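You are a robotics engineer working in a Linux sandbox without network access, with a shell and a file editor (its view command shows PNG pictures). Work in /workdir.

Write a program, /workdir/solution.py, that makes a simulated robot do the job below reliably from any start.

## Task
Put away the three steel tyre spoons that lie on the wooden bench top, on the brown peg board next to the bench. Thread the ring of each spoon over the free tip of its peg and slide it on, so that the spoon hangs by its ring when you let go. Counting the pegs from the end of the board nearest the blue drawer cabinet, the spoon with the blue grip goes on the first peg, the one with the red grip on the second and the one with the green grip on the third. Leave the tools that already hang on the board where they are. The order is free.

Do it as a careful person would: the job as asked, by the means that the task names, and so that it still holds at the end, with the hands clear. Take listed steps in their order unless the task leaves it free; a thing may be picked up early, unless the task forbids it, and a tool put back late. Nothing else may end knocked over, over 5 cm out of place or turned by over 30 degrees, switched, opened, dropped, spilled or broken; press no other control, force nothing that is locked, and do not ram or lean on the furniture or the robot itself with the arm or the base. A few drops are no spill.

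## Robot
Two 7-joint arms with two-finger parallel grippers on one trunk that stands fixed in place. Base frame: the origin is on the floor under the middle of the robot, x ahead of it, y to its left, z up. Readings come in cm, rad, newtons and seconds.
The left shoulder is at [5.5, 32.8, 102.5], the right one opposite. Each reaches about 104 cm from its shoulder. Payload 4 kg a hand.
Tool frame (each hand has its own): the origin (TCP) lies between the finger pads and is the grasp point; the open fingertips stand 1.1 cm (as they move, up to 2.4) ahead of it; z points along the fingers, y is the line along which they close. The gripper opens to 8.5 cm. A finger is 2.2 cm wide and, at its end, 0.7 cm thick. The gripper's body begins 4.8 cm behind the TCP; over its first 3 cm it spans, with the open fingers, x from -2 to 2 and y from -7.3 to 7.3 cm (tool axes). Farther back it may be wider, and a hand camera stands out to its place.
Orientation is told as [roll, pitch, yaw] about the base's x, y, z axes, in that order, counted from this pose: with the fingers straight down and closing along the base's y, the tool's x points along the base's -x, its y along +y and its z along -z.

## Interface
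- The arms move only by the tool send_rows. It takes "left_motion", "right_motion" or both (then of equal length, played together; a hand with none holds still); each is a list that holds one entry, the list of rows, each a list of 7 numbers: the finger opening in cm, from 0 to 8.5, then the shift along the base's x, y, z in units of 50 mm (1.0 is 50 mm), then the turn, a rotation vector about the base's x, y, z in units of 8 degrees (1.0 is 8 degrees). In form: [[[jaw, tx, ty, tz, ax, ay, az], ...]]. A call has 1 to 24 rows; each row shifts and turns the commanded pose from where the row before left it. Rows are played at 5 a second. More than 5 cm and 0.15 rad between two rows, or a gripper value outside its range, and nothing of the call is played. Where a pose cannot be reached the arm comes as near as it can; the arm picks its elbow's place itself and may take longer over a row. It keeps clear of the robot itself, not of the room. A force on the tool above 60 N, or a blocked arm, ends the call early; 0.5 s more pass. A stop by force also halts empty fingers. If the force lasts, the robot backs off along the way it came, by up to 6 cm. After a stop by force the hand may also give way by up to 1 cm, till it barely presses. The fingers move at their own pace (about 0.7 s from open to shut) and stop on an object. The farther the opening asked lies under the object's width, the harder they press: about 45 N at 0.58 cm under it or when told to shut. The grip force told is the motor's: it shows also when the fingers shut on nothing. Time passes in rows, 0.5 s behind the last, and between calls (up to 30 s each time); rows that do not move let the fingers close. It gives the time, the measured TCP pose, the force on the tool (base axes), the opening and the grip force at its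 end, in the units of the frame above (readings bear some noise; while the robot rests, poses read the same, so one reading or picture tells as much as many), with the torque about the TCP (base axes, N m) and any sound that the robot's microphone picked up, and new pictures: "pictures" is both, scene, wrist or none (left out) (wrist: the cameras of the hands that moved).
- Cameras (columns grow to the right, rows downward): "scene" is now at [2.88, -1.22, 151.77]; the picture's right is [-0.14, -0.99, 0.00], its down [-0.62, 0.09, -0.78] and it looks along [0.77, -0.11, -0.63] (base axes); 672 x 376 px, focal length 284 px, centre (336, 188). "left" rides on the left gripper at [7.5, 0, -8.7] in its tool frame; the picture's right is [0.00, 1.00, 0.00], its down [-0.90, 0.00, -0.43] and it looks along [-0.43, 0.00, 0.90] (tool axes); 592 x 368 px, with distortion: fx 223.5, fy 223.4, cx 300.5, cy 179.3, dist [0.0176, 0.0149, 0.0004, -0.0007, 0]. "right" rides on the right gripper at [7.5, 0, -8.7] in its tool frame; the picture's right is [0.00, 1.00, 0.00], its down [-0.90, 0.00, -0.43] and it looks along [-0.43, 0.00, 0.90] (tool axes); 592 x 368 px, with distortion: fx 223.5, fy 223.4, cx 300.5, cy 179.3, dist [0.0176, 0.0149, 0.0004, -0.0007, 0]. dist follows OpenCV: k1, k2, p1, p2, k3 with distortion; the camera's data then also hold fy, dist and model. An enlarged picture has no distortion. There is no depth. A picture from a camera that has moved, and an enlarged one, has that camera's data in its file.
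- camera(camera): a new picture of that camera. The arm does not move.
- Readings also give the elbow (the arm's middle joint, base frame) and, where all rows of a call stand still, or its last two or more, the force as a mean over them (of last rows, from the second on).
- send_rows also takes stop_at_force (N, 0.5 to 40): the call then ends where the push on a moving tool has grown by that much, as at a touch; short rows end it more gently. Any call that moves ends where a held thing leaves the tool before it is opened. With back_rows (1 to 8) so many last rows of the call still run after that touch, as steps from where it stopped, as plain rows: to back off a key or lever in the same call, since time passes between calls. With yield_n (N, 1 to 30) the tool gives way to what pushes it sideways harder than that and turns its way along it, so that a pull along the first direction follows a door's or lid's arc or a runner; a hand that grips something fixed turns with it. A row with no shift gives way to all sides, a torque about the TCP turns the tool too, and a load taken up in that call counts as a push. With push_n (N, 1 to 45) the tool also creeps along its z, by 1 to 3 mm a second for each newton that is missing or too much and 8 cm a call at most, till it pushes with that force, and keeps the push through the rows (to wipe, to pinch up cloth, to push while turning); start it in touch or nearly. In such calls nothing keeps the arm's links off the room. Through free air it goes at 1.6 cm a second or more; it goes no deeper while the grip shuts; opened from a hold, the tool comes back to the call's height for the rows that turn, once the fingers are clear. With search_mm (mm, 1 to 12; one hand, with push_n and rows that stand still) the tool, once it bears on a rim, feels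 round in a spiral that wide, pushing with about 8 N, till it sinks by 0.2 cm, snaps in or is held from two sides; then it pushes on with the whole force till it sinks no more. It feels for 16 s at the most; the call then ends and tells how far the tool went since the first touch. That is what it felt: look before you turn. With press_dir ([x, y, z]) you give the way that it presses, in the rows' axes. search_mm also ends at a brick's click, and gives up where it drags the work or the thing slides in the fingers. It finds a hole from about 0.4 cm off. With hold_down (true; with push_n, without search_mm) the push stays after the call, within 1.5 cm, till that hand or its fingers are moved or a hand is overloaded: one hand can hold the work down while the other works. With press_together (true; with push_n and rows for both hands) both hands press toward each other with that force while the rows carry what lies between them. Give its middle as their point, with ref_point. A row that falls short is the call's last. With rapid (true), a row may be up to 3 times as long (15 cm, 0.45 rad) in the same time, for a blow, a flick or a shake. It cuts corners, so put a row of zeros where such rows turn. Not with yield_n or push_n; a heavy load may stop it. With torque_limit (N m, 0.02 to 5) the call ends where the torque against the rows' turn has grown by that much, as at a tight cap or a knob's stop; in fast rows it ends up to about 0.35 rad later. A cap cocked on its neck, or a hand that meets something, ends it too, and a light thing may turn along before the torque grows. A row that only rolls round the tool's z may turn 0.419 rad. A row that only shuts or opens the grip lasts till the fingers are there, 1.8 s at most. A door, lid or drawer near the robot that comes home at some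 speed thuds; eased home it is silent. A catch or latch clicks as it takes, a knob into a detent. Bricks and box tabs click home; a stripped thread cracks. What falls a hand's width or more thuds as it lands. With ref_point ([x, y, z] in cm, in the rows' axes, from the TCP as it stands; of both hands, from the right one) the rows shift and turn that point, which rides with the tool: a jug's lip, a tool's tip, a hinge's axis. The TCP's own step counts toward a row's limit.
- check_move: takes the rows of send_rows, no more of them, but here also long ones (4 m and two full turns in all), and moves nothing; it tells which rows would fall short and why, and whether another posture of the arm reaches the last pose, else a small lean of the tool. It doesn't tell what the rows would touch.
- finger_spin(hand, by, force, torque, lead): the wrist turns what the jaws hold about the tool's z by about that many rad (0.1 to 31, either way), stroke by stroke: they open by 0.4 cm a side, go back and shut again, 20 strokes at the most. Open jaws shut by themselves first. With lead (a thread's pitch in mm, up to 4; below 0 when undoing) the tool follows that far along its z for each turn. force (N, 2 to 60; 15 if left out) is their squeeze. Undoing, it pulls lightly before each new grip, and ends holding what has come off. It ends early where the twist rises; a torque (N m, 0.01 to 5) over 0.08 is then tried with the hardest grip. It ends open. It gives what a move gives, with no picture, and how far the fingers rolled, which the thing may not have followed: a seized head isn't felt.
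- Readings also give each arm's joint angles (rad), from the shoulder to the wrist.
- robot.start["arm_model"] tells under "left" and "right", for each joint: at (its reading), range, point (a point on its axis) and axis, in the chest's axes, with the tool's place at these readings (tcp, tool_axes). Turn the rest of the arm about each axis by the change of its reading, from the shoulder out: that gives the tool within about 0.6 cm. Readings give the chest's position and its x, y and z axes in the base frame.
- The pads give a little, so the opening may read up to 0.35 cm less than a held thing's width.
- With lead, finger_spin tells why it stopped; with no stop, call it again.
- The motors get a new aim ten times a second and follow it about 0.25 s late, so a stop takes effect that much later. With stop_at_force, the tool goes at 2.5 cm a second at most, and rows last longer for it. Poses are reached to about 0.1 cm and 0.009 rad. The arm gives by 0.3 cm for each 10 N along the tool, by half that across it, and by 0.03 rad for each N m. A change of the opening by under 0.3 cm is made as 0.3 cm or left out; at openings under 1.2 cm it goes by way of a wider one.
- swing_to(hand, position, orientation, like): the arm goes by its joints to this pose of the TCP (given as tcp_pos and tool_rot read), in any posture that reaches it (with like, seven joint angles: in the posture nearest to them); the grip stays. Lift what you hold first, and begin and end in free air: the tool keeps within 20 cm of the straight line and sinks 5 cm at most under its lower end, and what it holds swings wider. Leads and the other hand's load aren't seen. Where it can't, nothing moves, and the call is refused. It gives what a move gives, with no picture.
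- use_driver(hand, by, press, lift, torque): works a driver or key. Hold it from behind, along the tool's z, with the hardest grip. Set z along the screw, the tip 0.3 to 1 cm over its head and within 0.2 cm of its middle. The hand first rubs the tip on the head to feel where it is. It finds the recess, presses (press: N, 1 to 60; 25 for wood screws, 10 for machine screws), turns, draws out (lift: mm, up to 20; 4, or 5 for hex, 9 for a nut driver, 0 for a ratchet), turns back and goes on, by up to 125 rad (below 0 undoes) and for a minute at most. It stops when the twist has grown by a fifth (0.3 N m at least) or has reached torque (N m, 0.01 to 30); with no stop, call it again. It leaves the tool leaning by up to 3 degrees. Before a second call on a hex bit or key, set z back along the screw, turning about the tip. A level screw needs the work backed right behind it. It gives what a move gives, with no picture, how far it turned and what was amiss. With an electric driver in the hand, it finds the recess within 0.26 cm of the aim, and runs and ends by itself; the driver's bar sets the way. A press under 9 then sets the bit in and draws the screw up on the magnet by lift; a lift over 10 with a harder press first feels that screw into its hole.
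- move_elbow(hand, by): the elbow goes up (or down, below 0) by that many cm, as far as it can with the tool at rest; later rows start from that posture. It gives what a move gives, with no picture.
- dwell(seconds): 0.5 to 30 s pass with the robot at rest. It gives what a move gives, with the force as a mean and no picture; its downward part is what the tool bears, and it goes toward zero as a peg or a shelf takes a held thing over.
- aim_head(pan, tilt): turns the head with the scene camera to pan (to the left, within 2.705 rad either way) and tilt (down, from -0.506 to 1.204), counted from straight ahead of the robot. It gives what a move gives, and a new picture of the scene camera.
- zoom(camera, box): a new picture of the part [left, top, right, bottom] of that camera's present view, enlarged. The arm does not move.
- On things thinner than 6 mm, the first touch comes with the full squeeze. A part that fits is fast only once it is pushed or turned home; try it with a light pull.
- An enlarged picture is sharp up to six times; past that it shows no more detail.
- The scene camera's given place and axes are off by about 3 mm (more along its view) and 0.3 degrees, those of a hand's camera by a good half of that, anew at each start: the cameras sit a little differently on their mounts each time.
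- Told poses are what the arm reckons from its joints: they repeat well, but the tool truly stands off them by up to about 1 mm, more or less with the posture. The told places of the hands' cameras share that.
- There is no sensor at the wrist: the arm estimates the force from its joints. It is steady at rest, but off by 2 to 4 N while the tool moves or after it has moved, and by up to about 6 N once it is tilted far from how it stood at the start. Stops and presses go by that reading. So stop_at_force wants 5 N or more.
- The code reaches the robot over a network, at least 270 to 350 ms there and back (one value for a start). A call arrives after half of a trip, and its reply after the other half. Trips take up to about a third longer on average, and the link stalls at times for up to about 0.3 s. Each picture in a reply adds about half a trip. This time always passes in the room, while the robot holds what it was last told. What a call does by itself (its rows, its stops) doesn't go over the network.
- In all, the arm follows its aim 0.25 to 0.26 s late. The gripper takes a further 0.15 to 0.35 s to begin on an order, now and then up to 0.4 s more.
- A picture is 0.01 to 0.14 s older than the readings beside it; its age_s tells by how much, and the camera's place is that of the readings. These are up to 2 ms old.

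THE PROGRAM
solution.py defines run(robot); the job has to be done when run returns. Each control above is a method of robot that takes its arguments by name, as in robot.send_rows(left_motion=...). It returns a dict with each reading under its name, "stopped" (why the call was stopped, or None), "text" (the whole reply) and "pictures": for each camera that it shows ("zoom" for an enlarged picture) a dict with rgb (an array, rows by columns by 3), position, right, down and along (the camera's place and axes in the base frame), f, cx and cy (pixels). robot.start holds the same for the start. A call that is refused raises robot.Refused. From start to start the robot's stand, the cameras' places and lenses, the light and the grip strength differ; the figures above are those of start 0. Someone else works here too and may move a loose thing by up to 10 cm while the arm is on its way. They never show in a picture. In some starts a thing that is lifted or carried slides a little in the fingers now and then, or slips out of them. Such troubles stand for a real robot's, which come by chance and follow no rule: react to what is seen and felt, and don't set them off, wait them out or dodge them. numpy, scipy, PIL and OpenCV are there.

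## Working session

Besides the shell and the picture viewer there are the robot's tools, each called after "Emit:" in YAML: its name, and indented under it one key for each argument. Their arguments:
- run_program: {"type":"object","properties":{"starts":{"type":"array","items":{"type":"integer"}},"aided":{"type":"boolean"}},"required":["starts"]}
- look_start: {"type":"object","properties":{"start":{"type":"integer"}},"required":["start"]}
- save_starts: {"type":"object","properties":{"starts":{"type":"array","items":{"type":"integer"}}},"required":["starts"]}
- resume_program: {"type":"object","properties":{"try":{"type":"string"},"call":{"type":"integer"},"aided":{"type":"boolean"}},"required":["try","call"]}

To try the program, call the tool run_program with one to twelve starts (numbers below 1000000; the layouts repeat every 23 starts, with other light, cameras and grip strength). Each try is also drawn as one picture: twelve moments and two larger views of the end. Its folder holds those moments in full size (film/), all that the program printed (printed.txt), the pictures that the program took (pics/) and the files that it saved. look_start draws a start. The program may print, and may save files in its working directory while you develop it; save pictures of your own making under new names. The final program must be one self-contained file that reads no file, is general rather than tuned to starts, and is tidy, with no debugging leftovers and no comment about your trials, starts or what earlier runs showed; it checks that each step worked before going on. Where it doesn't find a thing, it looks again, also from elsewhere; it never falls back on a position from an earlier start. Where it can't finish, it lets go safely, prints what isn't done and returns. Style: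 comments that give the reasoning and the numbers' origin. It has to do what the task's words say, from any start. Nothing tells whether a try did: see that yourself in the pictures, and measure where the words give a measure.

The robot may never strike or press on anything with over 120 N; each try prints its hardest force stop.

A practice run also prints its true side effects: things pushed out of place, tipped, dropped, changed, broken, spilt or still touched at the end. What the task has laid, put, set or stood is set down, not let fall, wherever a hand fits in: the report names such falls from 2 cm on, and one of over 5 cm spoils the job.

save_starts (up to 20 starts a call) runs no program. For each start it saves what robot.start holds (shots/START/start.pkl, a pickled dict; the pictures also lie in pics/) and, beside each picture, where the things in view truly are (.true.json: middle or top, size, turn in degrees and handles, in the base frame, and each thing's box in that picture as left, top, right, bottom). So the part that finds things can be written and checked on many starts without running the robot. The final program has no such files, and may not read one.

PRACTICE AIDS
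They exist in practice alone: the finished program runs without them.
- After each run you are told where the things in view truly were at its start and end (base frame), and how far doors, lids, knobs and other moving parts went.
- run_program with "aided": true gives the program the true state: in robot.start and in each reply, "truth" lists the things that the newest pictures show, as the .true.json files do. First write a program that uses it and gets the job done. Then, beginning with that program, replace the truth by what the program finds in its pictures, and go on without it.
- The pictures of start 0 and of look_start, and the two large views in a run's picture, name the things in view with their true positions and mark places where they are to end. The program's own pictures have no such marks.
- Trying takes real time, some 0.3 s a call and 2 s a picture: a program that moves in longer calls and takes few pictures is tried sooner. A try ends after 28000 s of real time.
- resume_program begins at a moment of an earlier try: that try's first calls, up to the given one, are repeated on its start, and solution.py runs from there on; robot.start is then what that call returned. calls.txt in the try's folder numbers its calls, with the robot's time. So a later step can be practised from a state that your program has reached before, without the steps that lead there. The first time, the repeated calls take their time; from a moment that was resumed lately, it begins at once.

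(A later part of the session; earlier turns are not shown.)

Emit:
run_program:
  starts: [444,999,2024,4711,7007,11111,24680,36912,65536,98765,314159,707106]

```text
start 444: the program ran to its end; ended at 261 s after 130 calls; force stops 0; side effects: none; picture: runs/038_start444/film.png
truly, at the start (base frame, cm): kart tyre spoon middle [28.0, 1.9, 86.5], turned 0.0 degrees; third peg top [75.9, -54.1, 138.3], turned -90.0 degrees; kart tyre spoon middle [35.9, 22.0, 86.5], turned 90.0 degrees; second peg top [75.9, -45.5, 138.3], turned -90.0 degrees; kart tyre spoon middle [43.6, -3.0, 86.5], turned 90.0 degrees; first peg top [75.9, -36.9, 138.3], turned -90.0 degrees; shop rag middle [35.8, 40.2, 86.1], its own corners [[45.7, 29.8, 86.1], [46.3, 49.5, 86.1], [26.4, 50.2, 86.1], [25.8, 30.5, 86.1]], 100% lying open; green valve cap drawer middle [70.3, 31.5, 114.5], slid to 0.0 (shut 0.0, open 14.0); snap-in stem drawer middle [70.3, 31.5, 106.0], slid to 0.0 (shut 0.0, open 14.0); black valve cap drawer middle [70.3, 45.0, 114.5], slid to 0.0 (shut 0.0, open 14.0); seventy millimetre extension drawer middle [70.3, 45.0, 106.0], slid to -0.0 (shut 0.0, open 14.0); wheel bolt middle [69.8, 32.2, 97.8], turned -104.0 degrees; black bolt drawer middle [70.3, 31.5, 97.5], slid to 0.0 (shut 0.0, open 14.0); silver valve cap drawer middle [70.3, 18.0, 114.5], slid to 0.0 (shut 0.0, open 14.0); clamp-in stem drawer middle [70.3, 18.0, 106.0], slid to 0.0 (shut 0.0, open 14.0); wheel bolt middle [69.8, 45.4, 97.8], turned -90.0 degrees
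truly, at the end (base frame, cm): kart tyre spoon middle [76.0, -54.1, 123.4], turned 90.0 degrees; third peg top [75.9, -54.1, 138.3], turned -90.0 degrees; kart tyre spoon middle [76.1, -45.5, 127.1], turned 90.0 degrees; second peg top [75.9, -45.5, 138.3], turned -90.0 degrees; kart tyre spoon middle [76.1, -36.9, 125.9], turned 90.0 degrees; first peg top [75.9, -36.9, 138.3], turned -90.0 degrees; shop rag middle [35.8, 40.2, 86.1], its own corners [[45.7, 29.8, 86.1], [46.3, 49.5, 86.1], [26.4, 50.2, 86.1], [25.8, 30.5, 86.1]], 100% lying open; hub nut spanner middle [76.5, -62.7, 122.3], turned -90.0 degrees; hub ring middle [33.0, 79.7, 86.5], turned -90.0 degrees; fifty millimetre extension drawer middle [70.3, -9.0, 114.5], slid to -0.0 (shut 0.0, open 14.0); black valve cap drawer middle [70.3, 45.0, 114.5], slid to 0.0 (shut 0.0, open 14.0)
truly, parts that move: green valve cap drawer slides from 0 (shut) to 140 (open) mm: 0 at the start, 0 to 0 on the way, 0 at the end; snap-in stem drawer slides from 0 (shut) to 140 (open) mm: 0 at the start, 0 to 0 on the way, 0 at the end; black valve cap drawer slides from 0 (shut) to 140 (open) mm: 0 at the start, 0 to 0 on the way, 0 at the end; seventy millimetre extension drawer slides from 0 (shut) to 140 (open) mm: -0 at the start, -0 to -0 on the way, -0 at the end; black bolt drawer slides from 0 (shut) to 140 (open) mm: 0 at the start, 0 to 0 on the way, 0 at the end; silver valve cap drawer slides from 0 (shut) to 140 (open) mm: 0 at the start, 0 to 0 on the way, 0 at the end; clamp-in stem drawer slides from 0 (shut) to 140 (open) mm: 0 at the start, 0 to 0 on the way, 0 at the end; fifty millimetre extension drawer slides from 0 (shut) to 140 (open) mm: -0 at the start, -0 to -0 on the way, -0 at the end
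The blue spoon hangs on peg 1.
The red spoon hangs on peg 2.
The green spoon hangs on peg 3.

start 999: the program ran to its end; ended at 269 s after 130 calls; force stops 0; side effects: none; picture: runs/038_start999/film.png
truly, at the start (base frame, cm): kart tyre spoon middle [28.0, 1.9, 86.5], turned 0.0 degrees; kart tyre spoon middle [35.9, 22.0, 86.5], turned 90.0 degrees; second peg top [75.9, -45.5, 138.3], turned -90.0 degrees; kart tyre spoon middle [43.6, -3.0, 86.5], turned 90.0 degrees; first peg top [75.9, -36.9, 138.3], turned -90.0 degrees; shop rag middle [35.8, 40.2, 86.1], its own corners [[45.7, 29.8, 86.1], [46.3, 49.5, 86.1], [26.4, 50.2, 86.1], [25.8, 30.5, 86.1]], 100% lying open; green valve cap drawer middle [70.3, 31.5, 114.5], slid to 0.0 (shut 0.0, open 14.0); snap-in stem drawer middle [70.3, 31.5, 106.0], slid to 0.0 (shut 0.0, open 14.0); black valve cap drawer middle [70.3, 45.0, 114.5], slid to 0.0 (shut 0.0, open 14.0); seventy millimetre extension drawer middle [70.3, 45.0, 106.0], slid to -0.0 (shut 0.0, open 14.0); black bolt drawer middle [70.3, 31.5, 97.5], slid to 0.0 (shut 0.0, open 14.0); silver valve cap drawer middle [70.3, 18.0, 114.5], slid to 0.0 (shut 0.0, open 14.0); clamp-in stem drawer middle [70.3, 18.0, 106.0], slid to 0.0 (shut 0.0, open 14.0); chrome bolt drawer middle [70.3, 45.0, 97.5], slid to 0.0 (shut 0.0, open 14.0); spare stud drawer middle [70.3, 18.0, 97.5], slid to 0.0 (shut 0.0, open 14.0); thirty-eight millimetre patch drawer middle [70.3, 31.5, 89.0], slid to 0.0 (shut 0.0, open 14.0)
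truly, at the end (base frame, cm): kart tyre spoon middle [76.0, -54.1, 123.4], turned 90.0 degrees; third peg top [75.9, -54.1, 138.3], turned -90.0 degrees; kart tyre spoon middle [76.1, -45.5, 127.1], turned 90.0 degrees; second peg top [75.9, -45.5, 138.3], turned -90.0 degrees; kart tyre spoon middle [76.1, -36.9, 125.9], turned 89.0 degrees; first peg top [75.9, -36.9, 138.3], turned -90.0 degrees; shop rag middle [35.8, 40.2, 86.1], its own corners [[45.7, 29.8, 86.1], [46.3, 49.5, 86.1], [26.4, 50.2, 86.1], [25.8, 30.5, 86.1]], 100% lying open; hub nut spanner middle [76.5, -62.7, 122.3], turned -90.0 degrees; hub ring middle [33.0, 79.7, 86.5], turned -90.0 degrees; fifty millimetre extension drawer middle [70.3, -9.0, 114.5], slid to -0.0 (shut 0.0, open 14.0); black valve cap drawer middle [70.3, 45.0, 114.5], slid to 0.0 (shut 0.0, open 14.0)
truly, parts that move: green valve cap drawer slides from 0 (shut) to 140 (open) mm: 0 at the start, 0 to 0 on the way, 0 at the end; snap-in stem drawer slides from 0 (shut) to 140 (open) mm: 0 at the start, 0 to 0 on the way, 0 at the end; black valve cap drawer slides from 0 (shut) to 140 (open) mm: 0 at the start, 0 to 0 on the way, 0 at the end; seventy millimetre extension drawer slides from 0 (shut) to 140 (open) mm: -0 at the start, -0 to -0 on the way, -0 at the end; black bolt drawer slides from 0 (shut) to 140 (open) mm: 0 at the start, 0 to 0 on the way, 0 at the end; silver valve cap drawer slides from 0 (shut) to 140 (open) mm: 0 at the start, 0 to 0 on the way, 0 at the end; clamp-in stem drawer slides from 0 (shut) to 140 (open) mm: 0 at the start, 0 to 0 on the way, 0 at the end; chrome bolt drawer slides from 0 (shut) to 140 (open) mm: 0 at the start, 0 to 0 on the way, 0 at the end
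The blue spoon hangs on peg 1.
The red spoon hangs on peg 2.
The green spoon hangs on peg 3.

start 2024: the program ran to its end; ended at 387 s after 189 calls; force stops 0; side effects: none; picture: runs/038_start2024/film.png
truly, at the start (base frame, cm): kart tyre spoon middle [33.0, -3.1, 86.5], turned 0.0 degrees; kart tyre spoon middle [40.9, 17.0, 86.5], turned 90.0 degrees; second peg top [80.9, -50.5, 138.3], turned -90.0 degrees; kart tyre spoon middle [48.6, -8.0, 86.5], turned 90.0 degrees; first peg top [80.9, -41.9, 138.3], turned -90.0 degrees; shop rag middle [40.8, 35.2, 86.1], its own corners [[50.7, 24.8, 86.1], [51.3, 44.5, 86.1], [31.4, 45.2, 86.1], [30.8, 25.5, 86.1]], 100% lying open; black valve cap drawer middle [75.3, 40.0, 114.5], slid to 0.0 (shut 0.0, open 14.0); green valve cap drawer middle [75.3, 26.5, 114.5], slid to 0.0 (shut 0.0, open 14.0); seventy millimetre extension drawer middle [75.3, 40.0, 106.0], slid to -0.0 (shut 0.0, open 14.0); snap-in stem drawer middle [75.3, 26.5, 106.0], slid to 0.0 (shut 0.0, open 14.0); chrome bolt drawer middle [75.3, 40.0, 97.5], slid to 0.0 (shut 0.0, open 14.0); black bolt drawer middle [75.3, 26.5, 97.5], slid to 0.0 (shut 0.0, open 14.0); fifty millimetre extension drawer middle [75.3, -14.0, 114.5], slid to -0.0 (shut 0.0, open 14.0); silver valve cap drawer middle [75.3, 13.0, 114.5], slid to 0.0 (shut 0.0, open 14.0); black nut drawer middle [75.3, -14.0, 106.0], slid to 0.0 (shut 0.0, open 14.0); clamp-in stem drawer middle [75.3, 13.0, 106.0], slid to 0.0 (shut 0.0, open 14.0)
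truly, at the end (base frame, cm): kart tyre spoon middle [81.0, -59.1, 123.4], turned 90.0 degrees; third peg top [80.9, -59.1, 138.3], turned -90.0 degrees; kart tyre spoon middle [81.1, -50.5, 127.1], turned 90.0 degrees; second peg top [80.9, -50.5, 138.3], turned -90.0 degrees; kart tyre spoon middle [81.1, -41.9, 125.9], turned 90.0 degrees; first peg top [80.9, -41.9, 138.3], turned -90.0 degrees; shop rag middle [40.8, 35.2, 86.1], its own corners [[50.7, 24.8, 86.1], [51.3, 44.5, 86.1], [31.4, 45.2, 86.1], [30.8, 25.5, 86.1]], 100% lying open; hub ring middle [38.0, 74.7, 86.5], turned -90.0 degrees; fifty millimetre extension drawer middle [75.3, -14.0, 114.5], slid to -0.0 (shut 0.0, open 14.0); hub nut spanner middle [81.5, -67.7, 122.3], turned -90.0 degrees; black nut drawer middle [75.3, -14.0, 106.0], slid to 0.0 (shut 0.0, open 14.0)
truly, parts that move: black valve cap drawer slides from 0 (shut) to 140 (open) mm: 0 at the start, 0 to 0 on the way, 0 at the end; green valve cap drawer slides from 0 (shut) to 140 (open) mm: 0 at the start, 0 to 0 on the way, 0 at the end; seventy millimetre extension drawer slides from 0 (shut) to 140 (open) mm: -0 at the start, -0 to -0 on the way, -0 at the end; snap-in stem drawer slides from 0 (shut) to 140 (open) mm: 0 at the start, 0 to 0 on the way, 0 at the end; chrome bolt drawer slides from 0 (shut) to 140 (open) mm: 0 at the start, 0 to 0 on the way, 0 at the end; black bolt drawer slides from 0 (shut) to 140 (open) mm: 0 at the start, 0 to 0 on the way, 0 at the end; fifty millimetre extension drawer slides from 0 (shut) to 140 (open) mm: -0 at the start, -0 to -0 on the way, -0 at the end; silver valve cap drawer slides from 0 (shut) to 140 (open) mm: 0 at the start, 0 to 0 on the way, 0 at the end
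blue spoon: it no longer lies where it did
green spoon: a move was stopped (stopped in row 10 (right hand): the held thing left the tool; the commanded pose is now the measured one)
green spoon: a move was stopped (stopped in row 3 (right hand): the held thing left the tool; the commanded pose is now the measured one)
green spoon: a move was stopped (stopped in row 4 (right hand): the held thing left the tool; the commanded pose is now the measured one)
The blue spoon hangs on peg 1.
The red spoon hangs on peg 2.
The green spoon hangs on peg 3.

start 4711: the program ran to its end; ended at 273 s after 130 calls; force stops 0; side effects: none; picture: runs/038_start4711/film.png
truly, at the start (base frame, cm): kart tyre spoon middle [33.0, 1.9, 86.5], turned 0.0 degrees; third peg top [80.9, -54.1, 138.3], turned -90.0 degrees; kart tyre spoon middle [40.9, 22.0, 86.5], turned 90.0 degrees; second peg top [80.9, -45.5, 138.3], turned -90.0 degrees; kart tyre spoon middle [48.6, -3.0, 86.5], turned 90.0 degrees; first peg top [80.9, -36.9, 138.3], turned -90.0 degrees; shop rag middle [40.8, 40.2, 86.1], its own corners [[50.7, 29.8, 86.1], [51.3, 49.5, 86.1], [31.4, 50.2, 86.1], [30.8, 30.5, 86.1]], 100% lying open; green valve cap drawer middle [75.3, 31.5, 114.5], slid to 0.0 (shut 0.0, open 14.0); snap-in stem drawer middle [75.3, 31.5, 106.0], slid to 0.0 (shut 0.0, open 14.0); black valve cap drawer middle [75.3, 45.0, 114.5], slid to 0.0 (shut 0.0, open 14.0); seventy millimetre extension drawer middle [75.3, 45.0, 106.0], slid to -0.0 (shut 0.0, open 14.0); black bolt drawer middle [75.3, 31.5, 97.5], slid to 0.0 (shut 0.0, open 14.0); silver valve cap drawer middle [75.3, 18.0, 114.5], slid to 0.0 (shut 0.0, open 14.0); clamp-in stem drawer middle [75.3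, 18.0, 106.0], slid to 0.0 (shut 0.0, open 14.0); chrome bolt drawer middle [75.3, 45.0, 97.5], slid to 0.0 (shut 0.0, open 14.0); spare stud drawer middle [75.3, 18.0, 97.5], slid to 0.0 (shut 0.0, open 14.0)
truly, at the end (base frame, cm): kart tyre spoon middle [81.0, -54.1, 123.4], turned 89.0 degrees; third peg top [80.9, -54.1, 138.3], turned -90.0 degrees; kart tyre spoon middle [81.0, -45.5, 127.1], turned 90.0 degrees; second peg top [80.9, -45.5, 138.3], turned -90.0 degrees; kart tyre spoon middle [81.1, -36.9, 125.9], turned 90.0 degrees; first peg top [80.9, -36.9, 138.3], turned -90.0 degrees; shop rag middle [40.8, 40.2, 86.1], its own corners [[50.7, 29.8, 86.1], [51.3, 49.5, 86.1], [31.4, 50.2, 86.1], [30.8, 30.5, 86.1]], 100% lying open; hub nut spanner middle [81.5, -62.7, 122.3], turned -90.0 degrees; hub ring middle [38.0, 79.7, 86.5], turned -90.0 degrees; fifty millimetre extension drawer middle [75.3, -9.0, 114.5], slid to -0.0 (shut 0.0, open 14.0)
truly, parts that move: green valve cap drawer slides from 0 (shut) to 140 (open) mm: 0 at the start, 0 to 0 on the way, 0 at the end; snap-in stem drawer slides from 0 (shut) to 140 (open) mm: 0 at the start, 0 to 0 on the way, 0 at the end; black valve cap drawer slides from 0 (shut) to 140 (open) mm: 0 at the start, 0 to 0 on the way, 0 at the end; seventy millimetre extension drawer slides from 0 (shut) to 140 (open) mm: -0 at the start, -0 to -0 on the way, -0 at the end; black bolt drawer slides from 0 (shut) to 140 (open) mm: 0 at the start, 0 to 0 on the way, 0 at the end; silver valve cap drawer slides from 0 (shut) to 140 (open) mm: 0 at the start, 0 to 0 on the way, 0 at the end; clamp-in stem drawer slides from 0 (shut) to 140 (open) mm: 0 at the start, 0 to 0 on the way, 0 at the end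; chrome bolt drawer slides from 0 (shut) to 140 (open) mm: 0 at the start, 0 to 0 on the way, 0 at the end
The blue spoon hangs on peg 1.
The red spoon hangs on peg 2.
The green spoon hangs on peg 3.

start 7007: the program ran to its end; ended at 758 s after 370 calls; force stops 0; side effects: none; picture: runs/038_start7007/film.png
truly, at the start (base frame, cm): kart tyre spoon middle [33.0, -3.1, 86.5], turned 0.0 degrees; kart tyre spoon middle [40.9, 17.0, 86.5], turned 90.0 degrees; second peg top [80.9, -50.5, 138.3], turned -90.0 degrees; kart tyre spoon middle [48.6, -8.0, 86.5], turned 90.0 degrees; first peg top [80.9, -41.9, 138.3], turned -90.0 degrees; shop rag middle [40.8, 35.2, 86.1], its own corners [[50.7, 24.8, 86.1], [51.3, 44.5, 86.1], [31.4, 45.2, 86.1], [30.8, 25.5, 86.1]], 100% lying open; black valve cap drawer middle [75.3, 40.0, 114.5], slid to 0.0 (shut 0.0, open 14.0); green valve cap drawer middle [75.3, 26.5, 114.5], slid to 0.0 (shut 0.0, open 14.0); seventy millimetre extension drawer middle [75.3, 40.0, 106.0], slid to -0.0 (shut 0.0, open 14.0); snap-in stem drawer middle [75.3, 26.5, 106.0], slid to 0.0 (shut 0.0, open 14.0); chrome bolt drawer middle [75.3, 40.0, 97.5], slid to 0.0 (shut 0.0, open 14.0); black bolt drawer middle [75.3, 26.5, 97.5], slid to 0.0 (shut 0.0, open 14.0); fifty millimetre extension drawer middle [75.3, -14.0, 114.5], slid to -0.0 (shut 0.0, open 14.0); silver valve cap drawer middle [75.3, 13.0, 114.5], slid to 0.0 (shut 0.0, open 14.0); black nut drawer middle [75.3, -14.0, 106.0], slid to 0.0 (shut 0.0, open 14.0); clamp-in stem drawer middle [75.3, 13.0, 106.0], slid to 0.0 (shut 0.0, open 14.0)
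truly, at the end (base frame, cm): kart tyre spoon middle [81.1, -59.1, 123.4], turned 90.0 degrees; third peg top [80.9, -59.1, 138.3], turned -90.0 degrees; kart tyre spoon middle [81.1, -50.5, 127.1], turned 90.0 degrees; second peg top [80.9, -50.5, 138.3], turned -90.0 degrees; kart tyre spoon middle [81.2, -41.9, 125.9], turned 90.0 degrees; first peg top [80.9, -41.9, 138.3], turned -90.0 degrees; shop rag middle [40.8, 35.2, 86.1], its own corners [[50.7, 24.8, 86.1], [51.3, 44.5, 86.1], [31.4, 45.2, 86.1], [30.8, 25.5, 86.1]], 100% lying open; hub ring middle [38.0, 74.7, 86.5], turned -90.0 degrees; fifty millimetre extension drawer middle [75.3, -14.0, 114.5], slid to -0.0 (shut 0.0, open 14.0); hub nut spanner middle [81.5, -67.7, 122.3], turned -90.0 degrees; black nut drawer middle [75.3, -14.0, 106.0], slid to 0.0 (shut 0.0, open 14.0)
truly, parts that move: black valve cap drawer slides from 0 (shut) to 140 (open) mm: 0 at the start, 0 to 0 on the way, 0 at the end; green valve cap drawer slides from 0 (shut) to 140 (open) mm: 0 at the start, 0 to 0 on the way, 0 at the end; seventy millimetre extension drawer slides from 0 (shut) to 140 (open) mm: -0 at the start, -0 to -0 on the way, -0 at the end; snap-in stem drawer slides from 0 (shut) to 140 (open) mm: 0 at the start, 0 to 0 on the way, 0 at the end; chrome bolt drawer slides from 0 (shut) to 140 (open) mm: 0 at the start, 0 to 0 on the way, 0 at the end; black bolt drawer slides from 0 (shut) to 140 (open) mm: 0 at the start, 0 to 0 on the way, 0 at the end; fifty millimetre extension drawer slides from 0 (shut) to 140 (open) mm: -0 at the start, -0 to -0 on the way, -0 at the end; silver valve cap drawer slides from 0 (shut) to 140 (open) mm: 0 at the start, 0 to 0 on the way, 0 at the end
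blue spoon: a move was stopped (stopped in row 7 (right hand): the held thing left the tool; the commanded pose is now the measured one)
blue spoon: its grip no longer shows between the pads
blue spoon: a move was stopped (stopped in row 4 (right hand): the held thing left the tool; the commanded pose is now the measured one)
blue spoon: a move was stopped (stopped in row 4 (right hand): the held thing left the tool; the commanded pose is now the measured one)
blue spoon: a move was stopped (stopped in row 4 (right hand): the held thing left the tool; the commanded pose is now the measured one)
blue spoon: a move was stopped (stopped in row 7 (right hand): the held thing left the tool; the commanded pose is now the measured one)
green spoon: a move was stopped (stopped in row 4 (right hand): the held thing left the tool; the commanded pose is now the measured one)
green spoon: a move was stopped (stopped in row 4 (right hand): the held thing left the tool; the commanded pose is now the measured one)
green spoon: its grip no longer shows between the pads
green spoon: its grip no longer shows between the pads
green spoon: a move was stopped (stopped in row 14 (right hand): the held thing left the tool; the commanded pose is now the measured one)
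green spoon: a move was stopped (stopped in row 5 (right hand): the held thing left the tool; the commanded pose is now the measured one)
The blue spoon hangs on peg 1.
The red spoon hangs on peg 2.
The green spoon hangs on peg 3.

start 11111: the program ran to its end; ended at 269 s after 130 calls; force stops 0; side effects: none; picture: runs/038_start11111/film.png
truly, at the start (base frame, cm): kart tyre spoon middle [33.0, 1.9, 86.5], turned 0.0 degrees; third peg top [80.9, -54.1, 138.3], turned -90.0 degrees; kart tyre spoon middle [40.9, 22.0, 86.5], turned 90.0 degrees; second peg top [80.9, -45.5, 138.3], turned -90.0 degrees; kart tyre spoon middle [48.6, -3.0, 86.5], turned 90.0 degrees; first peg top [80.9, -36.9, 138.3], turned -90.0 degrees; shop rag middle [40.8, 40.2, 86.1], its own corners [[50.7, 29.8, 86.1], [51.3, 49.5, 86.1], [31.4, 50.2, 86.1], [30.8, 30.5, 86.1]], 100% lying open; green valve cap drawer middle [75.3, 31.5, 114.5], slid to 0.0 (shut 0.0, open 14.0); snap-in stem drawer middle [75.3, 31.5, 106.0], slid to 0.0 (shut 0.0, open 14.0); black valve cap drawer middle [75.3, 45.0, 114.5], slid to 0.0 (shut 0.0, open 14.0); seventy millimetre extension drawer middle [75.3, 45.0, 106.0], slid to 0.0 (shut 0.0, open 14.0); black bolt drawer middle [75.3, 31.5, 97.5], slid to 0.0 (shut 0.0, open 14.0); silver valve cap drawer middle [75.3, 18.0, 114.5], slid to 0.0 (shut 0.0, open 14.0); clamp-in stem drawer middle [75.3, 18.0, 106.0], slid to 0.0 (shut 0.0, open 14.0); chrome bolt drawer middle [75.3, 45.0, 97.5], slid to 0.0 (shut 0.0, open 14.0); wheel stud middle [74.9, 17.1, 98.1], turned -83.0 degrees
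truly, at the end (base frame, cm): kart tyre spoon middle [81.2, -54.1, 123.4], turned 91.0 degrees; third peg top [80.9, -54.1, 138.3], turned -90.0 degrees; kart tyre spoon middle [81.2, -45.5, 127.1], turned 90.0 degrees; second peg top [80.9, -45.5, 138.3], turned -90.0 degrees; kart tyre spoon middle [81.1, -36.9, 125.9], turned 90.0 degrees; first peg top [80.9, -36.9, 138.3], turned -90.0 degrees; shop rag middle [40.8, 40.2, 86.1], its own corners [[50.7, 29.8, 86.1], [51.3, 49.5, 86.1], [31.4, 50.2, 86.1], [30.8, 30.5, 86.1]], 100% lying open; hub nut spanner middle [81.5, -62.7, 122.3], turned -90.0 degrees; hub ring middle [38.0, 79.7, 86.5], turned -90.0 degrees; fifty millimetre extension drawer middle [75.3, -9.0, 114.5], slid to -0.0 (shut 0.0, open 14.0)
truly, parts that move: green valve cap drawer slides from 0 (shut) to 140 (open) mm: 0 at the start, 0 to 0 on the way, 0 at the end; snap-in stem drawer slides from 0 (shut) to 140 (open) mm: 0 at the start, 0 to 0 on the way, 0 at the end; black valve cap drawer slides from 0 (shut) to 140 (open) mm: 0 at the start, 0 to 0 on the way, 0 at the end; seventy millimetre extension drawer slides from 0 (shut) to 140 (open) mm: 0 at the start, 0 to 0 on the way, 0 at the end; black bolt drawer slides from 0 (shut) to 140 (open) mm: 0 at the start, 0 to 0 on the way, 0 at the end; silver valve cap drawer slides from 0 (shut) to 140 (open) mm: 0 at the start, 0 to 0 on the way, 0 at the end; clamp-in stem drawer slides from 0 (shut) to 140 (open) mm: 0 at the start, 0 to 0 on the way, 0 at the end; chrome bolt drawer slides from 0 (shut) to 140 (open) mm: 0 at the start, 0 to 0 on the way, 0 at the end
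The blue spoon hangs on peg 1.
The red spoon hangs on peg 2.
The green spoon hangs on peg 3.

start 24680: the program ran to its end; ended at 748 s after 365 calls; force stops 0; side effects: tyre spoon1 on the floor; picture: runs/038_start24680/film.png
truly, at the start (base frame, cm): kart tyre spoon middle [28.0, 1.9, 86.5], turned 0.0 degrees; third peg top [75.9, -54.1, 138.3], turned -90.0 degrees; kart tyre spoon middle [35.9, 22.0, 86.5], turned 90.0 degrees; second peg top [75.9, -45.5, 138.3], turned -90.0 degrees; kart tyre spoon middle [43.6, -3.0, 86.5], turned 90.0 degrees; first peg top [75.9, -36.9, 138.3], turned -90.0 degrees; shop rag middle [35.8, 40.2, 86.1], its own corners [[45.7, 29.8, 86.1], [46.3, 49.5, 86.1], [26.4, 50.2, 86.1], [25.8, 30.5, 86.1]], 100% lying open; green valve cap drawer middle [70.3, 31.5, 114.5], slid to 0.0 (shut 0.0, open 14.0); snap-in stem drawer middle [70.3, 31.5, 106.0], slid to 0.0 (shut 0.0, open 14.0); black valve cap drawer middle [70.3, 45.0, 114.5], slid to 0.0 (shut 0.0, open 14.0); seventy millimetre extension drawer middle [70.3, 45.0, 106.0], slid to 0.0 (shut 0.0, open 14.0); wheel bolt middle [69.8, 32.2, 97.8], turned -104.0 degrees; black bolt drawer middle [70.3, 31.5, 97.5], slid to 0.0 (shut 0.0, open 14.0); silver valve cap drawer middle [70.3, 18.0, 114.5], slid to 0.0 (shut 0.0, open 14.0); clamp-in stem drawer middle [70.3, 18.0, 106.0], slid to 0.0 (shut 0.0, open 14.0); wheel bolt middle [69.8, 45.4, 97.8], turned -90.0 degrees
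truly, at the end (base frame, cm): kart tyre spoon middle [76.0, -54.1, 123.4], turned 90.0 degrees; third peg top [75.9, -54.1, 138.3], turned -90.0 degrees; kart tyre spoon middle [76.0, -45.5, 127.1], turned 90.0 degrees; second peg top [75.9, -45.5, 138.3], turned -90.0 degrees; kart tyre spoon middle [74.7, -28.3, 0.5], turned -177.0 degrees; first peg top [75.9, -36.9, 138.3], turned -90.0 degrees; shop rag middle [36.0, 40.1, 86.1], its own corners [[46.0, 29.9, 86.1], [46.3, 49.6, 86.1], [26.5, 50.0, 86.1], [26.3, 30.2, 86.1]], 100% lying open; hub nut spanner middle [76.5, -62.7, 122.3], turned -90.0 degrees; fifty millimetre extension drawer middle [70.3, -9.0, 114.5], slid to -0.0 (shut 0.0, open 14.0); black valve cap drawer middle [70.3, 45.0, 114.5], slid to 0.0 (shut 0.0, open 14.0)
truly, parts that move: green valve cap drawer slides from 0 (shut) to 140 (open) mm: 0 at the start, 0 to 0 on the way, 0 at the end; snap-in stem drawer slides from 0 (shut) to 140 (open) mm: 0 at the start, 0 to 0 on the way, 0 at the end; black valve cap drawer slides from 0 (shut) to 140 (open) mm: 0 at the start, 0 to 0 on the way, 0 at the end; seventy millimetre extension drawer slides from 0 (shut) to 140 (open) mm: 0 at the start, 0 to 0 on the way, 0 at the end; black bolt drawer slides from 0 (shut) to 140 (open) mm: 0 at the start, 0 to 0 on the way, 0 at the end; silver valve cap drawer slides from 0 (shut) to 140 (open) mm: 0 at the start, 0 to 0 on the way, 0 at the end; clamp-in stem drawer slides from 0 (shut) to 140 (open) mm: 0 at the start, 0 to 0 on the way, 0 at the end; fifty millimetre extension drawer slides from 0 (shut) to 140 (open) mm: -0 at the start, -0 to -0 on the way, -0 at the end
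red spoon: a move was stopped (stopped in row 5 (right hand): the held thing left the tool; the commanded pose is now the measured one)
red spoon: a move was stopped (stopped in row 13 (right hand): the held thing left the tool; the commanded pose is now the measured one)
red spoon: a move was stopped (stopped in row 5 (right hand): the held thing left the tool; the commanded pose is now the measured one)
red spoon: a move was stopped (stopped in row 5 (right hand): the held thing left the tool; the commanded pose is now the measured one)
blue spoon: a move was stopped (stopped in row 9 (right hand): the held thing left the tool; the commanded pose is now the measured one)
blue spoon: a move was stopped (stopped in row 3 (right hand): the held thing left the tool; the commanded pose is now the measured one)
blue spoon: a move was stopped (stopped in row 5 (right hand): the held thing left the tool; the commanded pose is now the measured one)
blue spoon: a move was stopped (stopped in row 11 (right hand): the held thing left the tool; the commanded pose is now the measured one)
blue spoon: a move was stopped (stopped in row 8 (right hand): the held thing left the tool; the commanded pose is now the measured one)
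blue spoon: a move was stopped (stopped in row 12 (right hand): the held thing left the tool; the commanded pose is now the measured one)
blue spoon: it isn't to be seen on the bench
blue spoon: it isn't to be seen on the bench
Not done: the blue spoon is not on its peg.
The red spoon hangs on peg 2.
The green spoon hangs on peg 3.

start 36912: the program ran to its end; ended at 271 s after 130 calls; force stops 0; side effects: none; picture: runs/038_start36912/film.png
truly, at the start (base frame, cm): kart tyre spoon middle [28.0, 1.9, 86.5], turned 0.0 degrees; kart tyre spoon middle [35.9, 22.0, 86.5], turned 90.0 degrees; second peg top [75.9, -45.5, 138.3], turned -90.0 degrees; kart tyre spoon middle [43.6, -3.0, 86.5], turned 90.0 degrees; first peg top [75.9, -36.9, 138.3], turned -90.0 degrees; shop rag middle [35.8, 40.2, 86.1], its own corners [[45.7, 29.8, 86.1], [46.3, 49.5, 86.1], [26.4, 50.2, 86.1], [25.8, 30.5, 86.1]], 100% lying open; green valve cap drawer middle [70.3, 31.5, 114.5], slid to 0.0 (shut 0.0, open 14.0); snap-in stem drawer middle [70.3, 31.5, 106.0], slid to 0.0 (shut 0.0, open 14.0); black valve cap drawer middle [70.3, 45.0, 114.5], slid to 0.0 (shut 0.0, open 14.0); seventy millimetre extension drawer middle [70.3, 45.0, 106.0], slid to -0.0 (shut 0.0, open 14.0); black bolt drawer middle [70.3, 31.5, 97.5], slid to 0.0 (shut 0.0, open 14.0); silver valve cap drawer middle [70.3, 18.0, 114.5], slid to 0.0 (shut 0.0, open 14.0); clamp-in stem drawer middle [70.3, 18.0, 106.0], slid to 0.0 (shut 0.0, open 14.0); chrome bolt drawer middle [70.3, 45.0, 97.5], slid to 0.0 (shut 0.0, open 14.0); spare stud drawer middle [70.3, 18.0, 97.5], slid to 0.0 (shut 0.0, open 14.0); thirty-eight millimetre patch drawer middle [70.3, 31.5,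 89.0], slid to 0.0 (shut 0.0, open 14.0)
truly, at the end (base frame, cm): kart tyre spoon middle [76.1, -54.1, 123.4], turned 90.0 degrees; third peg top [75.9, -54.1, 138.3], turned -90.0 degrees; kart tyre spoon middle [76.1, -45.5, 127.1], turned 90.0 degrees; second peg top [75.9, -45.5, 138.3], turned -90.0 degrees; kart tyre spoon middle [76.1, -36.9, 125.9], turned 90.0 degrees; first peg top [75.9, -36.9, 138.3], turned -90.0 degrees; shop rag middle [35.8, 40.2, 86.1], its own corners [[45.7, 29.8, 86.1], [46.3, 49.5, 86.1], [26.4, 50.2, 86.1], [25.8, 30.5, 86.1]], 100% lying open; hub nut spanner middle [76.5, -62.7, 122.3], turned -90.0 degrees; hub ring middle [33.0, 79.7, 86.5], turned -90.0 degrees; fifty millimetre extension drawer middle [70.3, -9.0, 114.5], slid to 0.0 (shut 0.0, open 14.0); black valve cap drawer middle [70.3, 45.0, 114.5], slid to 0.0 (shut 0.0, open 14.0)
truly, parts that move: green valve cap drawer slides from 0 (shut) to 140 (open) mm: 0 at the start, 0 to 0 on the way, 0 at the end; snap-in stem drawer slides from 0 (shut) to 140 (open) mm: 0 at the start, 0 to 0 on the way, 0 at the end; black valve cap drawer slides from 0 (shut) to 140 (open) mm: 0 at the start, 0 to 0 on the way, 0 at the end; seventy millimetre extension drawer slides from 0 (shut) to 140 (open) mm: -0 at the start, -0 to -0 on the way, -0 at the end; black bolt drawer slides from 0 (shut) to 140 (open) mm: 0 at the start, 0 to 0 on the way, 0 at the end; silver valve cap drawer slides from 0 (shut) to 140 (open) mm: 0 at the start, 0 to 0 on the way, 0 at the end; clamp-in stem drawer slides from 0 (shut) to 140 (open) mm: 0 at the start, 0 to 0 on the way, 0 at the end; chrome bolt drawer slides from 0 (shut) to 140 (open) mm: 0 at the start, 0 to 0 on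 the way, 0 at the end
The blue spoon hangs on peg 1.
The red spoon hangs on peg 2.
The green spoon hangs on peg 3.

start 65536: the program ran to its end; ended at 282 s after 130 calls; force stops 0; side effects: none; picture: runs/038_start65536/film.png
truly, at the start (base frame, cm): kart tyre spoon middle [33.0, -3.1, 86.5], turned 0.0 degrees; kart tyre spoon middle [40.9, 17.0, 86.5], turned 90.0 degrees; second peg top [80.9, -50.5, 138.3], turned -90.0 degrees; kart tyre spoon middle [48.6, -8.0, 86.5], turned 90.0 degrees; first peg top [80.9, -41.9, 138.3], turned -90.0 degrees; shop rag middle [40.8, 35.2, 86.1], its own corners [[50.7, 24.8, 86.1], [51.3, 44.5, 86.1], [31.4, 45.2, 86.1], [30.8, 25.5, 86.1]], 100% lying open; black valve cap drawer middle [75.3, 40.0, 114.5], slid to 0.0 (shut 0.0, open 14.0); green valve cap drawer middle [75.3, 26.5, 114.5], slid to 0.0 (shut 0.0, open 14.0); seventy millimetre extension drawer middle [75.3, 40.0, 106.0], slid to -0.0 (shut 0.0, open 14.0); snap-in stem drawer middle [75.3, 26.5, 106.0], slid to 0.0 (shut 0.0, open 14.0); chrome bolt drawer middle [75.3, 40.0, 97.5], slid to 0.0 (shut 0.0, open 14.0); black bolt drawer middle [75.3, 26.5, 97.5], slid to 0.0 (shut 0.0, open 14.0); fifty millimetre extension drawer middle [75.3, -14.0, 114.5], slid to 0.0 (shut 0.0, open 14.0); silver valve cap drawer middle [75.3, 13.0, 114.5], slid to 0.0 (shut 0.0, open 14.0); black nut drawer middle [75.3, -14.0, 106.0], slid to 0.0 (shut 0.0, open 14.0); clamp-in stem drawer middle [75.3, 13.0, 106.0], slid to 0.0 (shut 0.0, open 14.0)
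truly, at the end (base frame, cm): kart tyre spoon middle [80.9, -59.1, 123.4], turned 90.0 degrees; third peg top [80.9, -59.1, 138.3], turned -90.0 degrees; kart tyre spoon middle [81.1, -50.5, 127.1], turned 90.0 degrees; second peg top [80.9, -50.5, 138.3], turned -90.0 degrees; kart tyre spoon middle [81.0, -41.9, 125.9], turned 90.0 degrees; first peg top [80.9, -41.9, 138.3], turned -90.0 degrees; shop rag middle [40.8, 35.2, 86.1], its own corners [[50.7, 24.8, 86.1], [51.3, 44.5, 86.1], [31.4, 45.2, 86.1], [30.8, 25.5, 86.1]], 100% lying open; hub ring middle [38.0, 74.7, 86.5], turned -90.0 degrees; fifty millimetre extension drawer middle [75.3, -14.0, 114.5], slid to 0.0 (shut 0.0, open 14.0); hub nut spanner middle [81.5, -67.7, 122.3], turned -90.0 degrees; black nut drawer middle [75.3, -14.0, 106.0], slid to 0.0 (shut 0.0, open 14.0)
truly, parts that move: black valve cap drawer slides from 0 (shut) to 140 (open) mm: 0 at the start, 0 to 0 on the way, 0 at the end; green valve cap drawer slides from 0 (shut) to 140 (open) mm: 0 at the start, 0 to 0 on the way, 0 at the end; seventy millimetre extension drawer slides from 0 (shut) to 140 (open) mm: -0 at the start, -0 to -0 on the way, -0 at the end; snap-in stem drawer slides from 0 (shut) to 140 (open) mm: 0 at the start, 0 to 0 on the way, 0 at the end; chrome bolt drawer slides from 0 (shut) to 140 (open) mm: 0 at the start, 0 to 0 on the way, 0 at the end; black bolt drawer slides from 0 (shut) to 140 (open) mm: 0 at the start, 0 to 0 on the way, 0 at the end; fifty millimetre extension drawer slides from 0 (shut) to 140 (open) mm: 0 at the start, 0 to 0 on the way, 0 at the end; silver valve cap drawer slides from 0 (shut) to 140 (open) mm: 0 at the start, 0 to 0 on the way, 0 at the end
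The blue spoon hangs on peg 1.
The red spoon hangs on peg 2.
The green spoon hangs on peg 3.

start 98765: the program ran to its end; ended at 269 s after 130 calls; force stops 0; side effects: none; picture: runs/038_start98765/film.png
truly, at the start (base frame, cm): kart tyre spoon middle [33.0, -3.1, 86.5], turned 0.0 degrees; third peg top [80.9, -59.1, 138.3], turned -90.0 degrees; kart tyre spoon middle [40.9, 17.0, 86.5], turned 90.0 degrees; second peg top [80.9, -50.5, 138.3], turned -90.0 degrees; kart tyre spoon middle [48.6, -8.0, 86.5], turned 90.0 degrees; first peg top [80.9, -41.9, 138.3], turned -90.0 degrees; shop rag middle [40.8, 35.2, 86.1], its own corners [[50.7, 24.8, 86.1], [51.3, 44.5, 86.1], [31.4, 45.2, 86.1], [30.8, 25.5, 86.1]], 100% lying open; black valve cap drawer middle [75.3, 40.0, 114.5], slid to 0.0 (shut 0.0, open 14.0); green valve cap drawer middle [75.3, 26.5, 114.5], slid to 0.0 (shut 0.0, open 14.0); seventy millimetre extension drawer middle [75.3, 40.0, 106.0], slid to -0.0 (shut 0.0, open 14.0); snap-in stem drawer middle [75.3, 26.5, 106.0], slid to 0.0 (shut 0.0, open 14.0); chrome bolt drawer middle [75.3, 40.0, 97.5], slid to 0.0 (shut 0.0, open 14.0); black bolt drawer middle [75.3, 26.5, 97.5], slid to 0.0 (shut 0.0, open 14.0); fifty millimetre extension drawer middle [75.3, -14.0, 114.5], slid to 0.0 (shut 0.0, open 14.0); silver valve cap drawer middle [75.3, 13.0, 114.5], slid to 0.0 (shut 0.0, open 14.0); black nut drawer middle [75.3, -14.0, 106.0], slid to 0.0 (shut 0.0, open 14.0)
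truly, at the end (base frame, cm): kart tyre spoon middle [81.1, -59.1, 123.4], turned 89.0 degrees; third peg top [80.9, -59.1, 138.3], turned -90.0 degrees; kart tyre spoon middle [81.1, -50.5, 127.1], turned 90.0 degrees; second peg top [80.9, -50.5, 138.3], turned -90.0 degrees; kart tyre spoon middle [81.0, -41.9, 125.9], turned 90.0 degrees; first peg top [80.9, -41.9, 138.3], turned -90.0 degrees; shop rag middle [40.8, 35.2, 86.1], its own corners [[50.7, 24.8, 86.1], [51.3, 44.5, 86.1], [31.4, 45.2, 86.1], [30.8, 25.5, 86.1]], 100% lying open; hub ring middle [38.0, 74.7, 86.5], turned -90.0 degrees; fifty millimetre extension drawer middle [75.3, -14.0, 114.5], slid to 0.0 (shut 0.0, open 14.0); hub nut spanner middle [81.5, -67.7, 122.3], turned -90.0 degrees; black nut drawer middle [75.3, -14.0, 106.0], slid to 0.0 (shut 0.0, open 14.0)
truly, parts that move: black valve cap drawer slides from 0 (shut) to 140 (open) mm: 0 at the start, 0 to 0 on the way, 0 at the end; green valve cap drawer slides from 0 (shut) to 140 (open) mm: 0 at the start, 0 to 0 on the way, 0 at the end; seventy millimetre extension drawer slides from 0 (shut) to 140 (open) mm: -0 at the start, -0 to -0 on the way, -0 at the end; snap-in stem drawer slides from 0 (shut) to 140 (open) mm: 0 at the start, 0 to 0 on the way, 0 at the end; chrome bolt drawer slides from 0 (shut) to 140 (open) mm: 0 at the start, 0 to 0 on the way, 0 at the end; black bolt drawer slides from 0 (shut) to 140 (open) mm: 0 at the start, 0 to 0 on the way, 0 at the end; fifty millimetre extension drawer slides from 0 (shut) to 140 (open) mm: 0 at the start, 0 to 0 on the way, 0 at the end; silver valve cap drawer slides from 0 (shut) to 140 (open) mm: 0 at the start, 0 to 0 on the way, 0 at the end
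The blue spoon hangs on peg 1.
The red spoon hangs on peg 2.
The green spoon hangs on peg 3.

start 314159: the program ran to its end; ended at 337 s after 158 calls; force stops 0; side effects: none; picture: runs/038_start314159/film.png
truly, at the start (base frame, cm): kart tyre spoon middle [33.0, 1.9, 86.5], turned 0.0 degrees; third peg top [80.9, -54.1, 138.3], turned -90.0 degrees; kart tyre spoon middle [40.9, 22.0, 86.5], turned 90.0 degrees; second peg top [80.9, -45.5, 138.3], turned -90.0 degrees; kart tyre spoon middle [48.6, -3.0, 86.5], turned 90.0 degrees; first peg top [80.9, -36.9, 138.3], turned -90.0 degrees; shop rag middle [40.8, 40.2, 86.1], its own corners [[50.7, 29.8, 86.1], [51.3, 49.5, 86.1], [31.4, 50.2, 86.1], [30.8, 30.5, 86.1]], 100% lying open; green valve cap drawer middle [75.3, 31.5, 114.5], slid to 0.0 (shut 0.0, open 14.0); snap-in stem drawer middle [75.3, 31.5, 106.0], slid to 0.0 (shut 0.0, open 14.0); black valve cap drawer middle [75.3, 45.0, 114.5], slid to 0.0 (shut 0.0, open 14.0); seventy millimetre extension drawer middle [75.3, 45.0, 106.0], slid to 0.0 (shut 0.0, open 14.0); black bolt drawer middle [75.3, 31.5, 97.5], slid to 0.0 (shut 0.0, open 14.0); silver valve cap drawer middle [75.3, 18.0, 114.5], slid to 0.0 (shut 0.0, open 14.0); clamp-in stem drawer middle [75.3, 18.0, 106.0], slid to 0.0 (shut 0.0, open 14.0); chrome bolt drawer middle [75.3, 45.0, 97.5], slid to 0.0 (shut 0.0, open 14.0); spare stud drawer middle [75.3, 18.0, 97.5], slid to 0.0 (shut 0.0, open 14.0)
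truly, at the end (base frame, cm): kart tyre spoon middle [81.1, -54.1, 123.4], turned 90.0 degrees; third peg top [80.9, -54.1, 138.3], turned -90.0 degrees; kart tyre spoon middle [81.0, -45.5, 127.1], turned 90.0 degrees; second peg top [80.9, -45.5, 138.3], turned -90.0 degrees; kart tyre spoon middle [81.1, -36.9, 125.9], turned 90.0 degrees; first peg top [80.9, -36.9, 138.3], turned -90.0 degrees; shop rag middle [40.8, 40.2, 86.1], its own corners [[50.7, 29.8, 86.1], [51.3, 49.5, 86.1], [31.4, 50.2, 86.1], [30.8, 30.5, 86.1]], 100% lying open; hub nut spanner middle [81.5, -62.7, 122.3], turned -90.0 degrees; hub ring middle [38.0, 79.7, 86.5], turned -90.0 degrees; fifty millimetre extension drawer middle [75.3, -9.0, 114.5], slid to -0.0 (shut 0.0, open 14.0)
truly, parts that move: green valve cap drawer slides from 0 (shut) to 140 (open) mm: 0 at the start, 0 to 0 on the way, 0 at the end; snap-in stem drawer slides from 0 (shut) to 140 (open) mm: 0 at the start, 0 to 0 on the way, 0 at the end; black valve cap drawer slides from 0 (shut) to 140 (open) mm: 0 at the start, 0 to 0 on the way, 0 at the end; seventy millimetre extension drawer slides from 0 (shut) to 140 (open) mm: 0 at the start, 0 to 0 on the way, 0 at the end; black bolt drawer slides from 0 (shut) to 140 (open) mm: 0 at the start, 0 to 0 on the way, 0 at the end; silver valve cap drawer slides from 0 (shut) to 140 (open) mm: 0 at the start, 0 to 0 on the way, 0 at the end; clamp-in stem drawer slides from 0 (shut) to 140 (open) mm: 0 at the start, 0 to 0 on the way, 0 at the end; chrome bolt drawer slides from 0 (shut) to 140 (open) mm: 0 at the start, 0 to 0 on the way, 0 at the end
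red spoon: it no longer lies where it did
The blue spoon hangs on peg 1.
The red spoon hangs on peg 2.
The green spoon hangs on peg 3.

start 707106: the program ran to its end; ended at 290 s after 139 calls; force stops 0; side effects: none; picture: runs/038_start707106/film.png
truly, at the start (base frame, cm): kart tyre spoon middle [33.0, 1.9, 86.5], turned 0.0 degrees; third peg top [80.9, -54.1, 138.3], turned -90.0 degrees; kart tyre spoon middle [40.9, 22.0, 86.5], turned 90.0 degrees; second peg top [80.9, -45.5, 138.3], turned -90.0 degrees; kart tyre spoon middle [48.6, -3.0, 86.5], turned 90.0 degrees; first peg top [80.9, -36.9, 138.3], turned -90.0 degrees; shop rag middle [40.8, 40.2, 86.1], its own corners [[50.7, 29.8, 86.1], [51.3, 49.5, 86.1], [31.4, 50.2, 86.1], [30.8, 30.5, 86.1]], 100% lying open; green valve cap drawer middle [75.3, 31.5, 114.5], slid to 0.0 (shut 0.0, open 14.0); snap-in stem drawer middle [75.3, 31.5, 106.0], slid to 0.0 (shut 0.0, open 14.0); black valve cap drawer middle [75.3, 45.0, 114.5], slid to 0.0 (shut 0.0, open 14.0); seventy millimetre extension drawer middle [75.3, 45.0, 106.0], slid to -0.0 (shut 0.0, open 14.0); black bolt drawer middle [75.3, 31.5, 97.5], slid to 0.0 (shut 0.0, open 14.0); silver valve cap drawer middle [75.3, 18.0, 114.5], slid to 0.0 (shut 0.0, open 14.0); clamp-in stem drawer middle [75.3, 18.0, 106.0], slid to 0.0 (shut 0.0, open 14.0); chrome bolt drawer middle [75.3, 45.0, 97.5], slid to 0.0 (shut 0.0, open 14.0); spare stud drawer middle [75.3, 18.0, 97.5], slid to 0.0 (shut 0.0, open 14.0)
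truly, at the end (base frame, cm): kart tyre spoon middle [81.1, -54.2, 123.4], turned 91.0 degrees; third peg top [80.9, -54.1, 138.3], turned -90.0 degrees; kart tyre spoon middle [81.1, -45.5, 127.1], turned 90.0 degrees; second peg top [80.9, -45.5, 138.3], turned -90.0 degrees; kart tyre spoon middle [81.0, -36.8, 125.9], turned 91.0 degrees; first peg top [80.9, -36.9, 138.3], turned -90.0 degrees; shop rag middle [40.8, 40.2, 86.1], its own corners [[50.7, 29.8, 86.1], [51.3, 49.5, 86.1], [31.4, 50.2, 86.1], [30.8, 30.5, 86.1]], 100% lying open; hub nut spanner middle [81.5, -62.7, 122.3], turned -90.0 degrees; hub ring middle [38.0, 79.7, 86.5], turned -90.0 degrees; fifty millimetre extension drawer middle [75.3, -9.0, 114.5], slid to -0.0 (shut 0.0, open 14.0)
truly, parts that move: green valve cap drawer slides from 0 (shut) to 140 (open) mm: 0 at the start, 0 to 0 on the way, 0 at the end; snap-in stem drawer slides from 0 (shut) to 140 (open) mm: 0 at the start, 0 to 0 on the way, 0 at the end; black valve cap drawer slides from 0 (shut) to 140 (open) mm: 0 at the start, 0 to 0 on the way, 0 at the end; seventy millimetre extension drawer slides from 0 (shut) to 140 (open) mm: -0 at the start, -0 to -0 on the way, -0 at the end; black bolt drawer slides from 0 (shut) to 140 (open) mm: 0 at the start, 0 to 0 on the way, 0 at the end; silver valve cap drawer slides from 0 (shut) to 140 (open) mm: 0 at the start, 0 to 0 on the way, 0 at the end; clamp-in stem drawer slides from 0 (shut) to 140 (open) mm: 0 at the start, 0 to 0 on the way, 0 at the end; chrome bolt drawer slides from 0 (shut) to 140 (open) mm: 0 at the start, 0 to 0 on the way, 0 at the end
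blue spoon: it no longer lies where it did
The blue spoon hangs on peg 1.
The red spoon hangs on peg 2.
The green spoon hangs on peg 3.
```

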